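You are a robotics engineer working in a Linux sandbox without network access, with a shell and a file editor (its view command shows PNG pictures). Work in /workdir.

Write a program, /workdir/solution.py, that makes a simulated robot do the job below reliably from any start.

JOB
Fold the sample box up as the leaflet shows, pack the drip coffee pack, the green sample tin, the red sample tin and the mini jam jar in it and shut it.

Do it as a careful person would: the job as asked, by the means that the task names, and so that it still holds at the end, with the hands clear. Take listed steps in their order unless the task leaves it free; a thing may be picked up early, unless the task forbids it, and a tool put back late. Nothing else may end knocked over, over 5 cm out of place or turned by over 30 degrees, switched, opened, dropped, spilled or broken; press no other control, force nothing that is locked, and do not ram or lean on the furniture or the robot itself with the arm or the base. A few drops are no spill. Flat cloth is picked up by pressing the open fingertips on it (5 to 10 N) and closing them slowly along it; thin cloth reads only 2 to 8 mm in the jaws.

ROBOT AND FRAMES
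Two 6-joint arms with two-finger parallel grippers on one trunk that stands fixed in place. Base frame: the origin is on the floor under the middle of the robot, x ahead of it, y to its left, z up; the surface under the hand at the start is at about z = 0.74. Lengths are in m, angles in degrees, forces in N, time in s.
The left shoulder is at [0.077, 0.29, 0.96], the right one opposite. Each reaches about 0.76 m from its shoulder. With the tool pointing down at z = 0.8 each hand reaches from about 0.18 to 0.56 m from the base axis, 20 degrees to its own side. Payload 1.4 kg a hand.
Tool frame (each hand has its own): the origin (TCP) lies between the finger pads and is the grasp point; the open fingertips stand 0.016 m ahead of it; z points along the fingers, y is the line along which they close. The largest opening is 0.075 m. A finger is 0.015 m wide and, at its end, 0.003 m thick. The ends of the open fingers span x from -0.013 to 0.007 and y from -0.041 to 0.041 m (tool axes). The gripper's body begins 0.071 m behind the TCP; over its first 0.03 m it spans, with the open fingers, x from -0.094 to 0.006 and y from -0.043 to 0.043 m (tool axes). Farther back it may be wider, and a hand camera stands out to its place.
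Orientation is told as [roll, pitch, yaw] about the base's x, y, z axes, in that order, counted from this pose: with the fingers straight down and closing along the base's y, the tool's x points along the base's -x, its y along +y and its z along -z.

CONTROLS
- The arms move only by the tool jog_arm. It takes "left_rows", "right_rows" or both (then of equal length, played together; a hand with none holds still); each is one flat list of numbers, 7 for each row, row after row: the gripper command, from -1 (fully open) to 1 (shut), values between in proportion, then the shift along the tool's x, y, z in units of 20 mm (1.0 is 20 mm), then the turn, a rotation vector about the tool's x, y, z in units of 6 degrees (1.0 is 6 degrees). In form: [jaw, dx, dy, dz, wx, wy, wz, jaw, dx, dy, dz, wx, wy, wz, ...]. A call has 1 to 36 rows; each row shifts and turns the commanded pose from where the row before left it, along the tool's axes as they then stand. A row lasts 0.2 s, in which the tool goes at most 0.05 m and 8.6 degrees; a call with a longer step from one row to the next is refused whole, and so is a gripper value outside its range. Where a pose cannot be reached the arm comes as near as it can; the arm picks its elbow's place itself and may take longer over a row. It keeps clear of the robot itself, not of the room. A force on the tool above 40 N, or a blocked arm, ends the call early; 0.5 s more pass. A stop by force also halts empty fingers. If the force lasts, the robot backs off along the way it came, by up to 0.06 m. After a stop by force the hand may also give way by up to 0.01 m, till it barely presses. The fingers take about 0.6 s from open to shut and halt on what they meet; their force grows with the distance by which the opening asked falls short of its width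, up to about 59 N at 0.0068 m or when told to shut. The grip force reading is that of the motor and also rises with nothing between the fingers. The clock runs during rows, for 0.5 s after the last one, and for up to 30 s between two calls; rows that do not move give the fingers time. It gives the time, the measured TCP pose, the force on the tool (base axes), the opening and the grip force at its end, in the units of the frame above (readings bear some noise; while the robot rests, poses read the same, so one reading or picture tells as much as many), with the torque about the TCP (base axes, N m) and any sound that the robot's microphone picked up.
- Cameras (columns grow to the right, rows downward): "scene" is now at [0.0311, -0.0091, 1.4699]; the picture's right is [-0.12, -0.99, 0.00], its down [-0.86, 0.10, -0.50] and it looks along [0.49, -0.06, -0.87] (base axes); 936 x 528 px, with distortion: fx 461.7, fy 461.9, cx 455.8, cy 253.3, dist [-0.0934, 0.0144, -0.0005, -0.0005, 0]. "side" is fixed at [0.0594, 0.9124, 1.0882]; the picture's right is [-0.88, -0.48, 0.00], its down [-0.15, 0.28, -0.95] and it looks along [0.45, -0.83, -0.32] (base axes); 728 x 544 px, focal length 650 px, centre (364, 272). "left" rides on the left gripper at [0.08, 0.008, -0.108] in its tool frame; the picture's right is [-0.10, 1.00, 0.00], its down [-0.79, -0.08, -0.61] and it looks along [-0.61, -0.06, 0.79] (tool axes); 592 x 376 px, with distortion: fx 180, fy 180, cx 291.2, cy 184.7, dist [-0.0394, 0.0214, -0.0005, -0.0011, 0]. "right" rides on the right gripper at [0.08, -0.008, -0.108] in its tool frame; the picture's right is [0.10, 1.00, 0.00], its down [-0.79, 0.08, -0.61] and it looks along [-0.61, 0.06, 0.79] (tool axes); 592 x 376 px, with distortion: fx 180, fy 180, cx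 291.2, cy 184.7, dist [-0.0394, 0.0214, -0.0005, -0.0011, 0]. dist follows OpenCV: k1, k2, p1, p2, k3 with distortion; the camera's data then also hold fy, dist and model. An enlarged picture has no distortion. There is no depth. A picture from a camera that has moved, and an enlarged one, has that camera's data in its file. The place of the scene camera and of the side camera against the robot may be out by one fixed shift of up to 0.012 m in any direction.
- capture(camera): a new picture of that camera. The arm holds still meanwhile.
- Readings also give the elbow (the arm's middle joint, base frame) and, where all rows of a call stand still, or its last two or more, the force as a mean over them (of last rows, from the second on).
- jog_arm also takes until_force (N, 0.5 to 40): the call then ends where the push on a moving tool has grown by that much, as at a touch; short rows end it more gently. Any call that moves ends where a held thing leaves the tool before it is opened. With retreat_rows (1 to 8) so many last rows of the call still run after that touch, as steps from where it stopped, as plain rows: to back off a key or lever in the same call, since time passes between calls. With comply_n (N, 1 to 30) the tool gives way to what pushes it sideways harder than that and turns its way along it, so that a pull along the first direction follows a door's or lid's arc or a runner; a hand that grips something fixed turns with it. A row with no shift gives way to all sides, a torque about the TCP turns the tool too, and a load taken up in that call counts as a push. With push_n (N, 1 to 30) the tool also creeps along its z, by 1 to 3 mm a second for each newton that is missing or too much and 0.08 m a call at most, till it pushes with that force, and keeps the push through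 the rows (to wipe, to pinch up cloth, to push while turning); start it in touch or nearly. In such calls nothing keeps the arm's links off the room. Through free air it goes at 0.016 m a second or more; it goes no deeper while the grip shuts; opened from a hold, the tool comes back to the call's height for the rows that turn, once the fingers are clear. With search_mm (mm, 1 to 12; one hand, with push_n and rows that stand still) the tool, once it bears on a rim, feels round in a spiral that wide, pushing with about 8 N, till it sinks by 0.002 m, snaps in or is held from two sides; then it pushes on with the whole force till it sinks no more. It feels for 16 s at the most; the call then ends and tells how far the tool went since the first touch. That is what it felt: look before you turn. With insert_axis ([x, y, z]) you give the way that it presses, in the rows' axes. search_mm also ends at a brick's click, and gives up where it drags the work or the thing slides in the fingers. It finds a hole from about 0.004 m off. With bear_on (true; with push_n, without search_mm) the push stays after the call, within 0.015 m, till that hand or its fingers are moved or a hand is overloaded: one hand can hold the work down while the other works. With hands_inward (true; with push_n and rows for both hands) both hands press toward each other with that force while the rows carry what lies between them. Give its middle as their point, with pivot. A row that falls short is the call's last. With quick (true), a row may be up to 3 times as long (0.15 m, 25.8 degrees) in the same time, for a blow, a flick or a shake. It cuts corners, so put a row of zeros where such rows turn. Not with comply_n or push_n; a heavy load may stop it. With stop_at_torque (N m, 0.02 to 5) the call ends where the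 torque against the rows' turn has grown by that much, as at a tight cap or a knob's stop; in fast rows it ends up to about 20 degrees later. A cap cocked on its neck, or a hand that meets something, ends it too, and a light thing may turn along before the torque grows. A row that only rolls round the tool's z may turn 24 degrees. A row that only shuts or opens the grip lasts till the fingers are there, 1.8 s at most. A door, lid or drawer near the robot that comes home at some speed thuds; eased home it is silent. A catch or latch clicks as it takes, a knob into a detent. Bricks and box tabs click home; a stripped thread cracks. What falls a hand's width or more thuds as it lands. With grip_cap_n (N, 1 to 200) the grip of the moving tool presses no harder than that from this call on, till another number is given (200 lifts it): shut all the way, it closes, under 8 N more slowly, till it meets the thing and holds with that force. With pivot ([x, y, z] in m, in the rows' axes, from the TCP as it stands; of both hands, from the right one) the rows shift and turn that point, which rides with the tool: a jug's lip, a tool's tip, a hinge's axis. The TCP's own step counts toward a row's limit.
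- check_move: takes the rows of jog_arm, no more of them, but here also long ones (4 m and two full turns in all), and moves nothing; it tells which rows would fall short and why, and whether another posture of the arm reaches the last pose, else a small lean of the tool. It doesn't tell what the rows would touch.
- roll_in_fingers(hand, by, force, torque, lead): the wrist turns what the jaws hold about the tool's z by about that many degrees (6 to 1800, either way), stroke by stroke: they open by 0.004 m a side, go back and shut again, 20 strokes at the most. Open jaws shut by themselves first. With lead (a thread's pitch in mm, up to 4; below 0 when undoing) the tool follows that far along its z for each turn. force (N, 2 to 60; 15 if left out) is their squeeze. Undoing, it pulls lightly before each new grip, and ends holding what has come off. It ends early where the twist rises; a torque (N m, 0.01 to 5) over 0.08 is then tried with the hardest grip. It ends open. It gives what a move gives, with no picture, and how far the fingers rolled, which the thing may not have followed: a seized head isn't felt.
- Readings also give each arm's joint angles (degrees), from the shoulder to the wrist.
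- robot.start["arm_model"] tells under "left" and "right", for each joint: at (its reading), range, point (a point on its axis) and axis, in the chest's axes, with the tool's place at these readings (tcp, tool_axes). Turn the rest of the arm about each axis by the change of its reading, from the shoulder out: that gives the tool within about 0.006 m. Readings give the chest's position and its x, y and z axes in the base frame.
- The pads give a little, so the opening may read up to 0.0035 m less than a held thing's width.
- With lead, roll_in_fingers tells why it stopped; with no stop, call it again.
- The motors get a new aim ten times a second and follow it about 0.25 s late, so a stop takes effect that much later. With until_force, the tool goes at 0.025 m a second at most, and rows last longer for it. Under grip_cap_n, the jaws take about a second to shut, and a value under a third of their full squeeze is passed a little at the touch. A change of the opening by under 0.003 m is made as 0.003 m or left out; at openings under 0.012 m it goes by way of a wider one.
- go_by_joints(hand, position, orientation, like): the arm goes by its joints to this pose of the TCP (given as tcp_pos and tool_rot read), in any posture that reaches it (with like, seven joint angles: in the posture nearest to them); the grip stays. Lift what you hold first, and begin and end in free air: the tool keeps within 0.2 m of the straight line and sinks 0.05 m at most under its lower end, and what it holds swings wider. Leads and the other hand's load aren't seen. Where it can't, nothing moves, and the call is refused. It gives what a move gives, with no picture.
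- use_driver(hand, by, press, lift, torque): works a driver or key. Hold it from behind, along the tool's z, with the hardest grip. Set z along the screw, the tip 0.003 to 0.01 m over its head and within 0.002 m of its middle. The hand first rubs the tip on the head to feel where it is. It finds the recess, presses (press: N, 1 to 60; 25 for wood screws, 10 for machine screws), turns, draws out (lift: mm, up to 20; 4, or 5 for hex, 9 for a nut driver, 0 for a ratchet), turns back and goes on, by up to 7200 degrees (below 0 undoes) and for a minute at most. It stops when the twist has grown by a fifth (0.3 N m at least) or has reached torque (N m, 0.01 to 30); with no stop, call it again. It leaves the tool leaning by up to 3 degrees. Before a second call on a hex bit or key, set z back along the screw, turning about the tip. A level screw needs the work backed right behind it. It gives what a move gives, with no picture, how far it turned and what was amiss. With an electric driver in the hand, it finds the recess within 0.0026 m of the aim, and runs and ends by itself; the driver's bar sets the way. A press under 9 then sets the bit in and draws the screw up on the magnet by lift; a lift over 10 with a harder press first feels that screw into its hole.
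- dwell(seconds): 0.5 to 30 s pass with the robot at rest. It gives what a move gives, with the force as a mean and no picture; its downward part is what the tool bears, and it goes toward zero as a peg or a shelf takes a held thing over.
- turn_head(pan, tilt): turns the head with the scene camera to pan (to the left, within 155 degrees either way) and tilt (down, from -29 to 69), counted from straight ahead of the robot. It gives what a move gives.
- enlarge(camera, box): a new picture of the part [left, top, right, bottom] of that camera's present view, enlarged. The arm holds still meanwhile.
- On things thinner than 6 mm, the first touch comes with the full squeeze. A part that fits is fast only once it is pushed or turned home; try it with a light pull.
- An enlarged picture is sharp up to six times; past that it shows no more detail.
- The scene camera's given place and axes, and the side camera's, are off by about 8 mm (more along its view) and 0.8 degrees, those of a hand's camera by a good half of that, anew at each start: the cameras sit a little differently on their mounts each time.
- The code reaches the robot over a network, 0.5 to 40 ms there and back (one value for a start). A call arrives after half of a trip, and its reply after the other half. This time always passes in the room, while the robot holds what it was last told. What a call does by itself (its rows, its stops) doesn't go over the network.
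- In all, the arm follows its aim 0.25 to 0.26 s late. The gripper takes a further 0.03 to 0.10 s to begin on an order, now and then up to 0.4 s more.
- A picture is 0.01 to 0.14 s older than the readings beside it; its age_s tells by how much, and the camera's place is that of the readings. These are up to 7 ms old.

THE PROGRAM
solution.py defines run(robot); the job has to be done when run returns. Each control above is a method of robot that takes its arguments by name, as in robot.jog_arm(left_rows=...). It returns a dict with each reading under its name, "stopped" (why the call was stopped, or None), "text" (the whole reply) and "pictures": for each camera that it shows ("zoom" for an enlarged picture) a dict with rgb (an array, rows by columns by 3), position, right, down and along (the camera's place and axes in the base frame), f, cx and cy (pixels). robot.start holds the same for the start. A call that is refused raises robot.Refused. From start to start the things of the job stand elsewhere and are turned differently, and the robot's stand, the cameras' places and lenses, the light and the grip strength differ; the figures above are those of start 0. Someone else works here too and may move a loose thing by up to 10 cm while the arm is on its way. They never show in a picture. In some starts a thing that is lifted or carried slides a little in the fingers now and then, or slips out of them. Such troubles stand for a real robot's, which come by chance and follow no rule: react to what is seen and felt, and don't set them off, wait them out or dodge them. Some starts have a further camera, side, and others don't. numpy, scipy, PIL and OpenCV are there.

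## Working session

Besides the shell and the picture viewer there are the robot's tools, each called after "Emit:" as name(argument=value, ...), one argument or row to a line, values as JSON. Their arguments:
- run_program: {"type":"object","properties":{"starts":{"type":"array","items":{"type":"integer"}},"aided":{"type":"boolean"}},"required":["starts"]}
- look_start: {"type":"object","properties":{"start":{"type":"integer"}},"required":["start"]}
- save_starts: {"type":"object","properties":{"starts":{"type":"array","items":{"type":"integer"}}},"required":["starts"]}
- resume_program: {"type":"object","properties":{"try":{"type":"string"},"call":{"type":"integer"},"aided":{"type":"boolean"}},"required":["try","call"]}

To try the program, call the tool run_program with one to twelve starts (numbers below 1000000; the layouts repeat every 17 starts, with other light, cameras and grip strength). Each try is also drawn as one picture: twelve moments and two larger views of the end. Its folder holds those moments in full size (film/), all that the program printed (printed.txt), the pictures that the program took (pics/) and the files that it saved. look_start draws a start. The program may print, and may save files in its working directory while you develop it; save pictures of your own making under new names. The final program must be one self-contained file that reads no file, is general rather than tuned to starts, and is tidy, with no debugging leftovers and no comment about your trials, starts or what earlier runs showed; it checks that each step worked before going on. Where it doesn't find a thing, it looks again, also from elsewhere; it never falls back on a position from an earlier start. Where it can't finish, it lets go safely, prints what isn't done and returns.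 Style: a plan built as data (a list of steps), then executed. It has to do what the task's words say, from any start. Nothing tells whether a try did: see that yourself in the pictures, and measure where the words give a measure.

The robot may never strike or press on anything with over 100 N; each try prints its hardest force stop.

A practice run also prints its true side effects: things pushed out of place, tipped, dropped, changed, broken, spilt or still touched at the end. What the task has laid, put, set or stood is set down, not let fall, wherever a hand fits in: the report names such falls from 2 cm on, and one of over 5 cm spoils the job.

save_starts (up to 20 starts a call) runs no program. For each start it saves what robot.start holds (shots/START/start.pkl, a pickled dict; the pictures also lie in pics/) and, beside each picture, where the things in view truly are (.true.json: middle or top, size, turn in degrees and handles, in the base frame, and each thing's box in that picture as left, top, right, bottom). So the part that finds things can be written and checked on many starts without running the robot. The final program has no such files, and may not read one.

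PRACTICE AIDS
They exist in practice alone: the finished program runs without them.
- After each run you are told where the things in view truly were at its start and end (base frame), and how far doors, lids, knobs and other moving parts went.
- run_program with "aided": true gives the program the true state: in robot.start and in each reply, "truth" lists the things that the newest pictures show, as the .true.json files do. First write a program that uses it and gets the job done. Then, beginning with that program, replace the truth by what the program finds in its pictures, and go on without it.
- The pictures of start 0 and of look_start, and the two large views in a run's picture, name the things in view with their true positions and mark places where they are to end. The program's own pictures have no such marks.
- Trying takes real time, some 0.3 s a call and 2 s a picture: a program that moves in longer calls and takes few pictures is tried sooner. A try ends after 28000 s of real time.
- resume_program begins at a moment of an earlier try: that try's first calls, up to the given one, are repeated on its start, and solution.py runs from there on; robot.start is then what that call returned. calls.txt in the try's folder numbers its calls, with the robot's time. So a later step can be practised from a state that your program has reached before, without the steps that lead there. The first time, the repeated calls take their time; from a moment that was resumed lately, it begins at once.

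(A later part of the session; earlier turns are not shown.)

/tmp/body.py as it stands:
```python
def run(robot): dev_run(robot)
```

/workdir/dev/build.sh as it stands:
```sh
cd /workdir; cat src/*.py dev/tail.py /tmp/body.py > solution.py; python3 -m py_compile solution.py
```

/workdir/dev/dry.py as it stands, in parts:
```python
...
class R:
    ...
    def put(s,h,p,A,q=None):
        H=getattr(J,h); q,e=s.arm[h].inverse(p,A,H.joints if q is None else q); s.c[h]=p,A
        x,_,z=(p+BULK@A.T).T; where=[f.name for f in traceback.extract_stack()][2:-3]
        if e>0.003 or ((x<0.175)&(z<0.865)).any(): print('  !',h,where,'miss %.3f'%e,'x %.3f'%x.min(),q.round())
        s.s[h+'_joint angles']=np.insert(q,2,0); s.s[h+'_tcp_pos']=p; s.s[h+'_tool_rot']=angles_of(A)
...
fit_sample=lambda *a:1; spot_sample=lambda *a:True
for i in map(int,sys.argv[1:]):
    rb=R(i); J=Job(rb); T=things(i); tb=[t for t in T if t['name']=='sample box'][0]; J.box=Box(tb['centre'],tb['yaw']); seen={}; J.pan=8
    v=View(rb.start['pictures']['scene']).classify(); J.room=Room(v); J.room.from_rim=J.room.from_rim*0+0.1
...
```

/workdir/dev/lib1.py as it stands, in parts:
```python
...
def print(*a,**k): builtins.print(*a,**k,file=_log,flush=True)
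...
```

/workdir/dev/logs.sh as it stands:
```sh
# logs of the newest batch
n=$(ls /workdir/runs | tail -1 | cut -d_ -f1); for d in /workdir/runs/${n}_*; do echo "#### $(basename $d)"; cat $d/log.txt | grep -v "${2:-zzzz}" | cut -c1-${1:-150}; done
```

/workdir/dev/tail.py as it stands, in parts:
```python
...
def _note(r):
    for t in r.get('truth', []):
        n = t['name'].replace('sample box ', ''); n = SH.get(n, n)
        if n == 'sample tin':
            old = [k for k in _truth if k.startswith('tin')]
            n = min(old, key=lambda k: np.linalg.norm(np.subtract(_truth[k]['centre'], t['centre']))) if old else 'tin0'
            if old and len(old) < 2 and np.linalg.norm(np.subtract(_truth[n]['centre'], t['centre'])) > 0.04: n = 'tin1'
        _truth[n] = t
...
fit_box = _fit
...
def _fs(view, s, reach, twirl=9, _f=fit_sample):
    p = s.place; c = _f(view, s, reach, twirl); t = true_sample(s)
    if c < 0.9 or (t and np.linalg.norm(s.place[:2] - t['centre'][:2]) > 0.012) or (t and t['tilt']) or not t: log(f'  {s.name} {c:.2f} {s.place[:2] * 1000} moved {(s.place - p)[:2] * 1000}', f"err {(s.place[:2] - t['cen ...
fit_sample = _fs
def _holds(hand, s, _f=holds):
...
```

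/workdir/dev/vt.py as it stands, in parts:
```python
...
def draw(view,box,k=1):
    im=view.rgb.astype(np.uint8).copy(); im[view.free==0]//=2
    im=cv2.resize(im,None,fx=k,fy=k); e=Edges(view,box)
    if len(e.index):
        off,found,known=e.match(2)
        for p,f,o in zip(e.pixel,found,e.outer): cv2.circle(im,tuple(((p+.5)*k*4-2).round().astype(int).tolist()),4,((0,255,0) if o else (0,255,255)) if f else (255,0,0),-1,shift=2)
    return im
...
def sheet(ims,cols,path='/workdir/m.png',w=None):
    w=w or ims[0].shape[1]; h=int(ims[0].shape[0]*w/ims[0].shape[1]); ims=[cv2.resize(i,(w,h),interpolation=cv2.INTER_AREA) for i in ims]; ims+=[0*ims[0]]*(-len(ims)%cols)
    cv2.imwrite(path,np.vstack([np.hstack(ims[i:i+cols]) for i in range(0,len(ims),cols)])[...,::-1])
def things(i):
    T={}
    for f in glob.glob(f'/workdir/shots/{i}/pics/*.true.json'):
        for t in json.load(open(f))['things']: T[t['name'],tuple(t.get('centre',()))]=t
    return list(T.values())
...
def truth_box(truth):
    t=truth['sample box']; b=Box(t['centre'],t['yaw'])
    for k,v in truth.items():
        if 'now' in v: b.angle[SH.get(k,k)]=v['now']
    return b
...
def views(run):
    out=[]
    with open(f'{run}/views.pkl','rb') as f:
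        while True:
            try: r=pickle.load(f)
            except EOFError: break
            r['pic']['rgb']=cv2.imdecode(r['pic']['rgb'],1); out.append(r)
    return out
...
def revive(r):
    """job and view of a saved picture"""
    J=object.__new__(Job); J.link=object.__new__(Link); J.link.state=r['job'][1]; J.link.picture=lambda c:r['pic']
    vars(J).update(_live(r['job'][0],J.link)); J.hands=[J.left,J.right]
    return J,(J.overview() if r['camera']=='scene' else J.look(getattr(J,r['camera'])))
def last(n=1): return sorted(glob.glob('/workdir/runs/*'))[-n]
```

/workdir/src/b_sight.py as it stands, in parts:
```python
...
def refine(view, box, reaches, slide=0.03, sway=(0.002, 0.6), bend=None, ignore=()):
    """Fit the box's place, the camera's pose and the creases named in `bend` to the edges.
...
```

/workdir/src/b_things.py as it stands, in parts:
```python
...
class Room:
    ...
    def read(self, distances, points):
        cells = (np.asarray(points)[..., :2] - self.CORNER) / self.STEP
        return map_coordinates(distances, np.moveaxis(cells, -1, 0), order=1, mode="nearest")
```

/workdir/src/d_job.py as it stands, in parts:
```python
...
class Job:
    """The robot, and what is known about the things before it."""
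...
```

Emit:
run_program(
  starts=[13,1],
  aided=true,
)

```text
start 13: the program ran to its end; ended at 56 s after 50 calls; force stops 0; side effects: none; picture: runs/093_start13/film.png
truly, at the start (base frame, m): sample box middle [0.504, 0.278, 0.741], turned 21.0 degrees; drip coffee pack middle [0.328, -0.077, 0.754], turned -89.0 degrees; sample box inside top [0.504, 0.28, 0.743], turned 21.0 degrees; sample tin middle [0.463, -0.03, 0.754], turned 137.0 degrees; sample tin middle [0.31, 0.029, 0.754], turned 178.0 degrees; mini jam jar middle [0.536, 0.051, 0.757], turned 80.0 degrees; sample box left side middle [0.4, 0.238, 0.741], turned to 0.0 degrees (shut 90.0, open 0.0); sample box left back ear middle [0.363, 0.335, 0.741], turned to 0.0 degrees (shut 90.0, open 0.0); sample box left front ear middle [0.438, 0.14, 0.741], turned to -0.0 degrees (shut 90.0, open 0.0); sample box left lid wing middle [0.335, 0.434, 0.741], turned to 0.0 degrees (shut 90.0, open 0.0); sample box back wall middle [0.467, 0.376, 0.741], turned to -0.0 degrees (shut 90.0, open 0.0); sample box front wall middle [0.542, 0.181, 0.741], turned to -0.0 degrees (shut 90.0, open 0.0); sample box wall top middle [0.552, 0.155, 0.741], turned to -0.0 degrees (shut 90.0, open 0.0); sample box lid middle [0.431, 0.468, 0.741], turned to 0.0 degrees (shut 90.0, open 0.0); sample box inner wall middle [0.562, 0.128, 0.741], turned to -0.0 degrees (shut 90.0, open 0.0); sample box right side middle [0.608, 0.319, 0.741], turned to 0.0 degrees (shut 90.0, open 0.0)
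truly, at the end (base frame, m): sample box middle [0.504, 0.278, 0.741], turned 21.0 degrees; drip coffee pack middle [0.328, -0.077, 0.754], turned -89.0 degrees; sample box inside top [0.504, 0.28, 0.743], turned 21.0 degrees; sample tin middle [0.463, -0.03, 0.754], turned 137.0 degrees; sample tin middle [0.31, 0.029, 0.754], turned 178.0 degrees; mini jam jar middle [0.536, 0.051, 0.757], turned 80.0 degrees; sample box left lid wing middle [0.335, 0.434, 0.741], turned to 0.0 degrees (shut 90.0, open 0.0); sample box lid flap middle [0.397, 0.556, 0.741], turned to 0.0 degrees (shut 90.0, open 0.0); sample box left back ear middle [0.363, 0.335, 0.741], turned to 0.0 degrees (shut 90.0, open 0.0); sample box lid middle [0.431, 0.468, 0.741], turned to 0.0 degrees (shut 90.0, open 0.0); sample box back wall middle [0.467, 0.376, 0.741], turned to -0.0 degrees (shut 90.0, open 0.0); sample box left side middle [0.4, 0.238, 0.741], turned to 0.0 degrees (shut 90.0, open 0.0); sample box right lid wing middle [0.524, 0.507, 0.741], turned to 0.0 degrees (shut 90.0, open 0.0); sample box right back ear middle [0.571, 0.415, 0.741], turned to 0.0 degrees (shut 90.0, open 0.0); sample box left front ear middle [0.438, 0.14, 0.741], turned to -0.0 degrees (shut 90.0, open 0.0); sample box right side middle [0.608, 0.319, 0.741], turned to 0.0 degrees (shut 90.0, open 0.0)
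truly, parts that move: sample box left side turns from 90 (shut) to 0 (open) degrees: 0 at the start, 0 to 0 on the way, 0 at the end; sample box left back ear turns from 90 (shut) to 0 (open) degrees: 0 at the start, 0 to 0 on the way, 0 at the end; sample box left front ear turns from 90 (shut) to 0 (open) degrees: -0 at the start, -0 to -0 on the way, -0 at the end; sample box left lid wing turns from 90 (shut) to 0 (open) degrees: 0 at the start, 0 to 0 on the way, 0 at the end; sample box back wall turns from 90 (shut) to 0 (open) degrees: -0 at the start, -0 to -0 on the way, -0 at the end; sample box front wall turns from 90 (shut) to 0 (open) degrees: -0 at the start, -0 to -0 on the way, -0 at the end; sample box wall top turns from 90 (shut) to 0 (open) degrees: -0 at the start, -0 to -0 on the way, -0 at the end; sample box lid turns from 90 (shut) to 0 (open) degrees: 0 at the start, 0 to 0 on the way, 0 at the end

start 1: the program ran to its end; ended at 54 s after 50 calls; force stops 0; side effects: none; picture: runs/093_start1/film.png
truly, at the start (base frame, m): sample box middle [0.365, 0.077, 0.741], turned 9.0 degrees; drip coffee pack middle [0.269, -0.268, 0.754], turned -153.0 degrees; sample box inside top [0.365, 0.079, 0.743], turned 9.0 degrees; sample tin middle [0.543, -0.178, 0.754], turned -13.0 degrees; sample tin middle [0.379, -0.226, 0.754], turned 1.0 degrees; mini jam jar middle [0.284, -0.163, 0.757], turned 156.0 degrees; sample box left side middle [0.255, 0.06, 0.741], turned to 0.0 degrees (shut 90.0, open 0.0); sample box inner wall middle [0.389, -0.082, 0.741], turned to 0.0 degrees (shut 90.0, open 0.0); sample box left front ear middle [0.271, -0.044, 0.741], turned to -0.0 degrees (shut 90.0, open 0.0);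 sample box left back ear middle [0.239, 0.163, 0.741], turned to 0.0 degrees (shut 90.0, open 0.0); sample box wall top middle [0.385, -0.054, 0.741], turned to -0.0 degrees (shut 90.0, open 0.0); sample box front wall middle [0.381, -0.026, 0.741], turned to -0.0 degrees (shut 90.0, open 0.0); sample box back wall middle [0.349, 0.18, 0.741], turned to -0.0 degrees (shut 90.0, open 0.0); sample box left lid wing middle [0.234, 0.266, 0.741], turned to 0.0 degrees (shut 90.0, open 0.0); sample box right side middle [0.475, 0.094, 0.741], turned to 0.0 degrees (shut 90.0, open 0.0); sample box lid middle [0.334, 0.278, 0.741], turned to 0.0 degrees (shut 90.0, open 0.0)
truly, at the end (base frame, m): sample box middle [0.365, 0.077, 0.741], turned 9.0 degrees; drip coffee pack middle [0.269, -0.268, 0.754], turned -153.0 degrees; sample box inside top [0.365, 0.079, 0.743], turned 9.0 degrees; sample tin middle [0.543, -0.178, 0.754], turned -13.0 degrees; sample tin middle [0.379, -0.226, 0.754], turned 1.0 degrees; mini jam jar middle [0.284, -0.163, 0.757], turned 156.0 degrees; sample box lid flap middle [0.32, 0.371, 0.741], turned to 0.0 degrees (shut 90.0, open 0.0); sample box left lid wing middle [0.234, 0.266, 0.741], turned to 0.0 degrees (shut 90.0, open 0.0); sample box lid middle [0.334, 0.278, 0.741], turned to 0.0 degrees (shut 90.0, open 0.0); sample box right lid wing middle [0.434, 0.297, 0.741], turned to 0.0 degrees (shut 90.0, open 0.0); sample box back wall middle [0.349, 0.18, 0.741], turned to -0.0 degrees (shut 90.0, open 0.0); sample box left back ear middle [0.239, 0.163, 0.741], turned to 0.0 degrees (shut 90.0, open 0.0); sample box right back ear middle [0.459, 0.197, 0.741], turned to 0.0 degrees (shut 90.0, open 0.0)
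truly, parts that move: sample box left side turns from 90 (shut) to 0 (open) degrees: 0 at the start, 0 to 0 on the way, 0 at the end; sample box inner wall turns from 90 (shut) to 0 (open) degrees: 0 at the start, 0 to 0 on the way, 0 at the end; sample box left front ear turns from 90 (shut) to 0 (open) degrees: -0 at the start, -0 to -0 on the way, -0 at the end; sample box left back ear turns from 90 (shut) to 0 (open) degrees: 0 at the start, 0 to 0 on the way, 0 at the end; sample box wall top turns from 90 (shut) to 0 (open) degrees: -0 at the start, -0 to -0 on the way, -0 at the end; sample box front wall turns from 90 (shut) to 0 (open) degrees: -0 at the start, -0 to -0 on the way, -0 at the end; sample box back wall turns from 90 (shut) to 0 (open) degrees: -0 at the start, -0 to -0 on the way, -0 at the end; sample box left lid wing turns from 90 (shut) to 0 (open) degrees: 0 at the start, 0 to 0 on the way, 0 at the end
```

```bash
cd /workdir; sh dev/logs.sh 140
```

```text
#### 093_start1
0 == 0 find the flat box (call 0, real 0) [0.365 0.077 y9 t0 ]
4 == 1 calibrate the left arm (call 4, real 4) [0.365 0.077 y9 t0 ]
26 cal left 7 [ 0.7 -0.9  0.5 -0.4  0.4  2.1] [ 3.1 -8.9 -1.8] [ 1.3 -4.9  3.2] [-0.1  0.1  0. ] [0.8 1.5 0.7 0.3 0.5 0.6 1.4]
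29 == 2 calibrate the right arm (call 26, real 32) [0.365 0.077 y9 t0 ]
50 cal right 7 [-0.7 -0.7  1.1  0.1 -0.9  1.4] [  2.9 -10.2   2.1] [ 4.3 -1.2 -2.4] [0.2 0.5 0.1] [0.7 0.6 1.1 0.9 0.7 1.  1.4]
54 == 3 find the samples (call 49, real 59) [0.365 0.077 y9 t0 ]
54   green tin 1.00 [ 541. -191.] moved [ 7. -4.] err [ -2. -13.] z0.754 t0
54 FAILED TypeError("'>' not supported between instances of 'NoneType' and 'float'") [('find_samples', 1080), ('spot_sample', 513)]
#### 093_start13
0 == 0 find the flat box (call 0, real 0) [0.504 0.278 y21 t0 ]
4 == 1 calibrate the left arm (call 4, real 4) [0.504 0.278 y21 t0 ]
26 cal left 7 [ 0.3 -0.3 -0.2  2.7  1.2  3. ] [13.2 -6.8 -0.2] [-4.1 -3.5  4.4] [-0.1  0.3 -0. ] [0.5 1.5 0.9 0.9 1.7 2.  0.8]
29 == 2 calibrate the right arm (call 26, real 32) [0.504 0.278 y21 t0 ]
51 cal right 7 [ 0.  -1.2  1.6  3.5  0.4 -3.9] [23.9 -0.9 -2.6] [2.3 0.  3. ] [-0.   0.1 -0.1] [1.6 0.5 1.  0.9 0.8 1.4 1. ]
56 == 3 find the samples (call 49, real 62) [0.504 0.278 y21 t0 ]
56 FAILED TypeError("'>' not supported between instances of 'NoneType' and 'float'") [('find_samples', 1080), ('spot_sample', 513)]
```

```bash
cd /workdir; python3 - <<'E'
s=open('/workdir/dev/tail.py').read()
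s=s.replace(""" if t else ''); return c""",""" if t else '')
    return c""")
s=s.replace("np.linalg.norm(s.place[:2] - t['centre'][:2]) > 0.012","np.linalg.norm(s.place[:2] - t['centre'][:2]) > 0.02")
open('/workdir/dev/tail.py','w').write(s)
s=open('/workdir/dev/dry.py').read()
s=s.replace("for i in map(int,sys.argv[1:]):\n    rb=R(i); J=Job(rb);","import os; os.chdir('/tmp'); exec(open('/workdir/dev/tail.py').read()); np.set_printoptions(precision=3)\nfor i in map(int,sys.argv[1:]):\n    rb=R(i); J=_J[0]=Job(rb); _note({'truth':things(i)});").replace("[f.name for f in traceback.extract_stack()][2:-3]","[f.name for f in traceback.extract_stack()][2:-4]")
open('/workdir/dev/dry.py','w').write(s)
E
python3 dev/dry.py 13; tail -3 /tmp/log.txt; sh dev/build.sh
```

```text
13 [0.401 0.161] 0 [ 0.52 -0.24] [ 0.33 -0.26] [ 0.43 -0.24] [ 0.55 -0.32]
  t=377
374    !! heard: click
374    !! heard: click
377    !! heard: click
```

Emit:
resume_program(
  try="093_start13",
  call=50,
  aided=true,
)

```text
start 13: the program ran to its end; ended at 454 s after 263 calls; force stops 1, the hardest at 40 N; side effects: none; picture: runs/094_start13/film.png
truly, at the start (base frame, m): sample box middle [0.504, 0.278, 0.741], turned 21.0 degrees; drip coffee pack middle [0.328, -0.077, 0.754], turned -89.0 degrees; sample box inside top [0.504, 0.28, 0.743], turned 21.0 degrees; sample tin middle [0.463, -0.03, 0.754], turned 137.0 degrees; sample tin middle [0.31, 0.029, 0.754], turned 178.0 degrees; mini jam jar middle [0.536, 0.051, 0.757], turned 80.0 degrees; sample box left side middle [0.4, 0.238, 0.741], turned to 0.0 degrees (shut 90.0, open 0.0); sample box left back ear middle [0.363, 0.335, 0.741], turned to 0.0 degrees (shut 90.0, open 0.0); sample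 box left front ear middle [0.438, 0.14, 0.741], turned to -0.0 degrees (shut 90.0, open 0.0); sample box left lid wing middle [0.335, 0.434, 0.741], turned to 0.0 degrees (shut 90.0, open 0.0); sample box back wall middle [0.467, 0.376, 0.741], turned to -0.0 degrees (shut 90.0, open 0.0); sample box front wall middle [0.542, 0.181, 0.741], turned to -0.0 degrees (shut 90.0, open 0.0); sample box wall top middle [0.552, 0.155, 0.741], turned to -0.0 degrees (shut 90.0, open 0.0); sample box lid middle [0.431, 0.468, 0.741], turned to 0.0 degrees (shut 90.0, open 0.0); sample box inner wall middle [0.562, 0.128, 0.741], turned to -0.0 degrees (shut 90.0, open 0.0); sample box right side middle [0.608, 0.319, 0.741], turned to 0.0 degrees (shut 90.0, open 0.0)
truly, at the end (base frame, m): sample box middle [0.396, 0.081, 0.742], turned 11.0 degrees; drip coffee pack middle [0.331, -0.255, 0.754], turned 179.0 degrees; sample box inside top [0.396, 0.083, 0.743], turned 11.0 degrees; sample tin middle [0.511, -0.238, 0.755], turned 137.0 degrees; sample tin middle [0.427, -0.235, 0.755], turned 178.0 degrees; mini jam jar middle [0.469, -0.297, 0.757], turned 79.0 degrees; sample box left back ear middle [0.283, 0.165, 0.765], turned to -1.2 degrees (shut 90.0, open 0.0); sample box left lid wing middle [0.258, 0.265, 0.742], turned to 0.0 degrees (shut 90.0, open 0.0); sample box back wall middle [0.376, 0.184, 0.741], turned to 0.0 degrees (shut 90.0, open 0.0); sample box lid middle [0.358, 0.281, 0.741], turned to 0.0 degrees (shut 90.0, open 0.0); sample box left side middle [0.303, 0.063, 0.765], turned to 71.4 degrees (shut 90.0, open 0.0); sample box right back ear middle [0.447, 0.165, 0.773], turned to 96.9 degrees (shut 90.0, open 0.0); sample box lid flap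 middle [0.34, 0.374, 0.742], turned to 0.0 degrees (shut 90.0, open 0.0); sample box right lid wing middle [0.456, 0.303, 0.742], turned to 0.0 degrees (shut 90.0, open 0.0); sample box right side middle [0.487, 0.099, 0.766], turned to 75.8 degrees (shut 90.0, open 0.0); sample box left front ear middle [0.323, -0.04, 0.765], turned to -0.7 degrees (shut 90.0, open 0.0)
truly, parts that move: sample box left side turns from 90 (shut) to 0 (open) degrees: 0 at the start, 0 to 136.8 on the way, 71.4 at the end; sample box left back ear turns from 90 (shut) to 0 (open) degrees: 0 at the start, -4.6 to 1.4 on the way, -1.2 at the end; sample box left front ear turns from 90 (shut) to 0 (open) degrees: -0 at the start, -4.6 to -0 on the way, -0.7 at the end; sample box left lid wing turns from 90 (shut) to 0 (open) degrees: 0 at the start, 0 to 0 on the way, 0 at the end; sample box back wall turns from 90 (shut) to 0 (open) degrees: -0 at the start, -0.1 to 0.1 on the way, 0 at the end; sample box front wall turns from 90 (shut) to 0 (open) degrees: -0 at the start, -0.2 to 0.2 on the way, 0 at the end; sample box wall top turns from 90 (shut) to 0 (open) degrees: -0 at the start, -0.1 to -0 on the way, -0.1 at the end; sample box lid turns from 90 (shut) to 0 (open) degrees: 0 at the start, -0.1 to 0 on the way, 0 at the end
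```

```bash
cd /workdir; sh dev/logs.sh 140
```

```text
#### 094_start13
56 resumed /workdir/runs/093_start13/steps.pkl find the samples 0.0
56 == 3 find the samples (call 49, real 38) [0.504 0.278 y21 t0 ]
56 == 4 clear the work place (call 50, real 39) [0.504 0.278 y21 t0 ]
152 == 5 lay the blank out (call 117, real 124) [0.504 0.278 y21 t0 ]
154   fit [0.1 0.7] 0 err [ 2.  -3.9] 0.7  (0.0s)
163   fit [22.5 15.8] 6 err [ 2.3 -7.6] 0.8  (0.0s)
171   fit [7.4 5.7] 3 err [ 2.  -7.5] 0.7  (0.0s)
178   fit [5.4 5.2] 3 err [ 2.4 -6.7] 0.6  (0.0s)
178 == 6 fold the right wall up (call 138, real 154) [0.403 0.169 y2 t0 ]
181   fit [1.3 1.4] 0 err [ 3.7 -5.3] 1.0 R=-2/0 (0.3s)
194   fit [ 0.1 -5.3] -0 err [  3.7 -10.6] 0.8 R=6/18 (0.3s)
207   fit [2.3 4.7] -0 err [ 4.1 -5.9] 0.7 R=28/28 (0.2s)
211    !! stopped in row 3 (left hand): the force on the tool passed its limit at 40 N (the readings are from after the 
218    !! stopped in row 10 (left hand): the held thing left the tool
223   fit [-17.6  -1.1] -2 err [ 4.4 -7.9] 0.4 R=45/44 (0.3s)
244   fit [15.9  6. ] -0 err [20.3 -0.9] 0.2 R=91/77 (0.3s)
244 == 7 fold the left wall up (call 179, real 219) [0.387 0.169 y0 t0 R=77]
247   fit [-17.5  -0.4] -0 err [ 2.8 -1.3] -0.1 R=91/77 L=2/0 (0.3s)
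257    !! stopped in row 10 (left hand): the held thing left the tool
262   fit [0.7 0.2] 0 err [ 4.4 -2.1] 0.2 R=90/77 L=21/22 (0.3s)
274   fit [-4.5 -1.4] -0 err [ 4.  -3.5] -0.1 R=90/77 L=25/28 (0.3s)
287   fit [-1.6  2. ] 0 err [ 2.4 -1.5] 0.9 R=89/77 L=45/43 (0.3s)
308   fit [-14.   13.4] 0 err [-10.6  11.9] 1.0 R=86/76 L=96/80 (0.3s)
308 == 8 fold the back ears in (call 218, real 280) [0.381 0.170 y-1 t0 L=80 R=76]
310   fit [ 10.8 -19.1] 1 err [ 0.2 -7.2] 1.5 R=85/76 L=96/80 (0.2s)
318   fit FAILED [0.381 0.170 y-1 t0 L=80 R=76]
319   fit [12.5 -0.4] 0 err [12.7 -7.7] 1.9 R=84/76 RBe=-3/0 L=96/80 (0.3s)
341   fit FAILED [0.381 0.170 y-1 t0 L=80 R=76 RBe=97]
343   fit FAILED [0.381 0.170 y-1 t0 L=80 R=76 RBe=97]
350   fit [-18.5  -2.6] -3 err [-1.7 -1.3] 0.4 RBe=94/97 L=96/80 (0.4s)
352   fit [ 5.5 -4.4] 0 err [ 3.8 -5.7] 0.7 RBe=98/97 L=96/80 (0.7s)
356   fit [-12.8   5.3] -2 err [-9.  -0.4] -1.1 L=96/80 LBe=-2/-1 (0.3s)
377   fit [ 12.6 -25.7] 3 err [ 0.6 -7.1] -0.2 L=96/76 LBe=1/-2 (0.6s)
380   fit [-14.2   6.6] -2 err [-13.6  -0.5] -2.0 L=96/76 LBe=-7/-2 (0.3s)
402   fit [ 17.5 -28.1] 5 err [-1.1 -7.7] -0.3 L=96/74 LBe=1/-2 (0.6s)
405   fit [-15.9   5. ] -1 err [-17.   -2.6] -1.7 L=96/74 LBe=-7/-2 (0.6s)
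427   fit [ 22.8 -25.6] 5 err [ 0.8 -7.3] 0.7 L=96/72 LBe=0/-2 (0.6s)
430   fit [-18.9  -0.7] -1 err [-18.1  -7.9] -0.3 L=95/72 LBe=-0/-2 (0.6s)
452   fit [ 22.9 -19.2] 5 err [-1.2 -8.1] -0.1 L=95/71 LBe=1/-1 (0.7s)
454 FAILED Trouble('the left hand cannot reach [0.3 0.2 0.8]') [('fold_back_ears', 1369), ('fold_ear', 1342), ('watch', 930), ('travel', 800
```

```bash
cd /workdir; cat > /tmp/t.py <<'E'
exec(open('/workdir/dev/vt.py').read())
V=[r for r in views(last()) if r['camera']!='scene']; ims=[]
for t,un in ((244,'right wall'),(308,'left wall'),(319,'right back ear'),(356,'left back ear')):
    r=min(V,key=lambda r:abs(r['job'][1]['time_s']-t)); J,v=revive(r); b=fit_box(v,J.box,{un:(0,110)}); ims.append(draw(v,b or J.box,1.5))
    J,v=revive(r); b=truth_box(r['truth']); b.centre[:2]+=[0.003,-0.005]; print(refine(v,b,(6,4,2,2))); ims.append(draw(v,b,1.5))
sheet(ims,2)
E
python3 /tmp/t.py
```

```text
(np.float64(0.9629629629629629), 78)
(np.float64(0.9326923076923077), 97)
(np.float64(0.9183673469387755), 90)
(np.float64(0.8469387755102041), 83)
```

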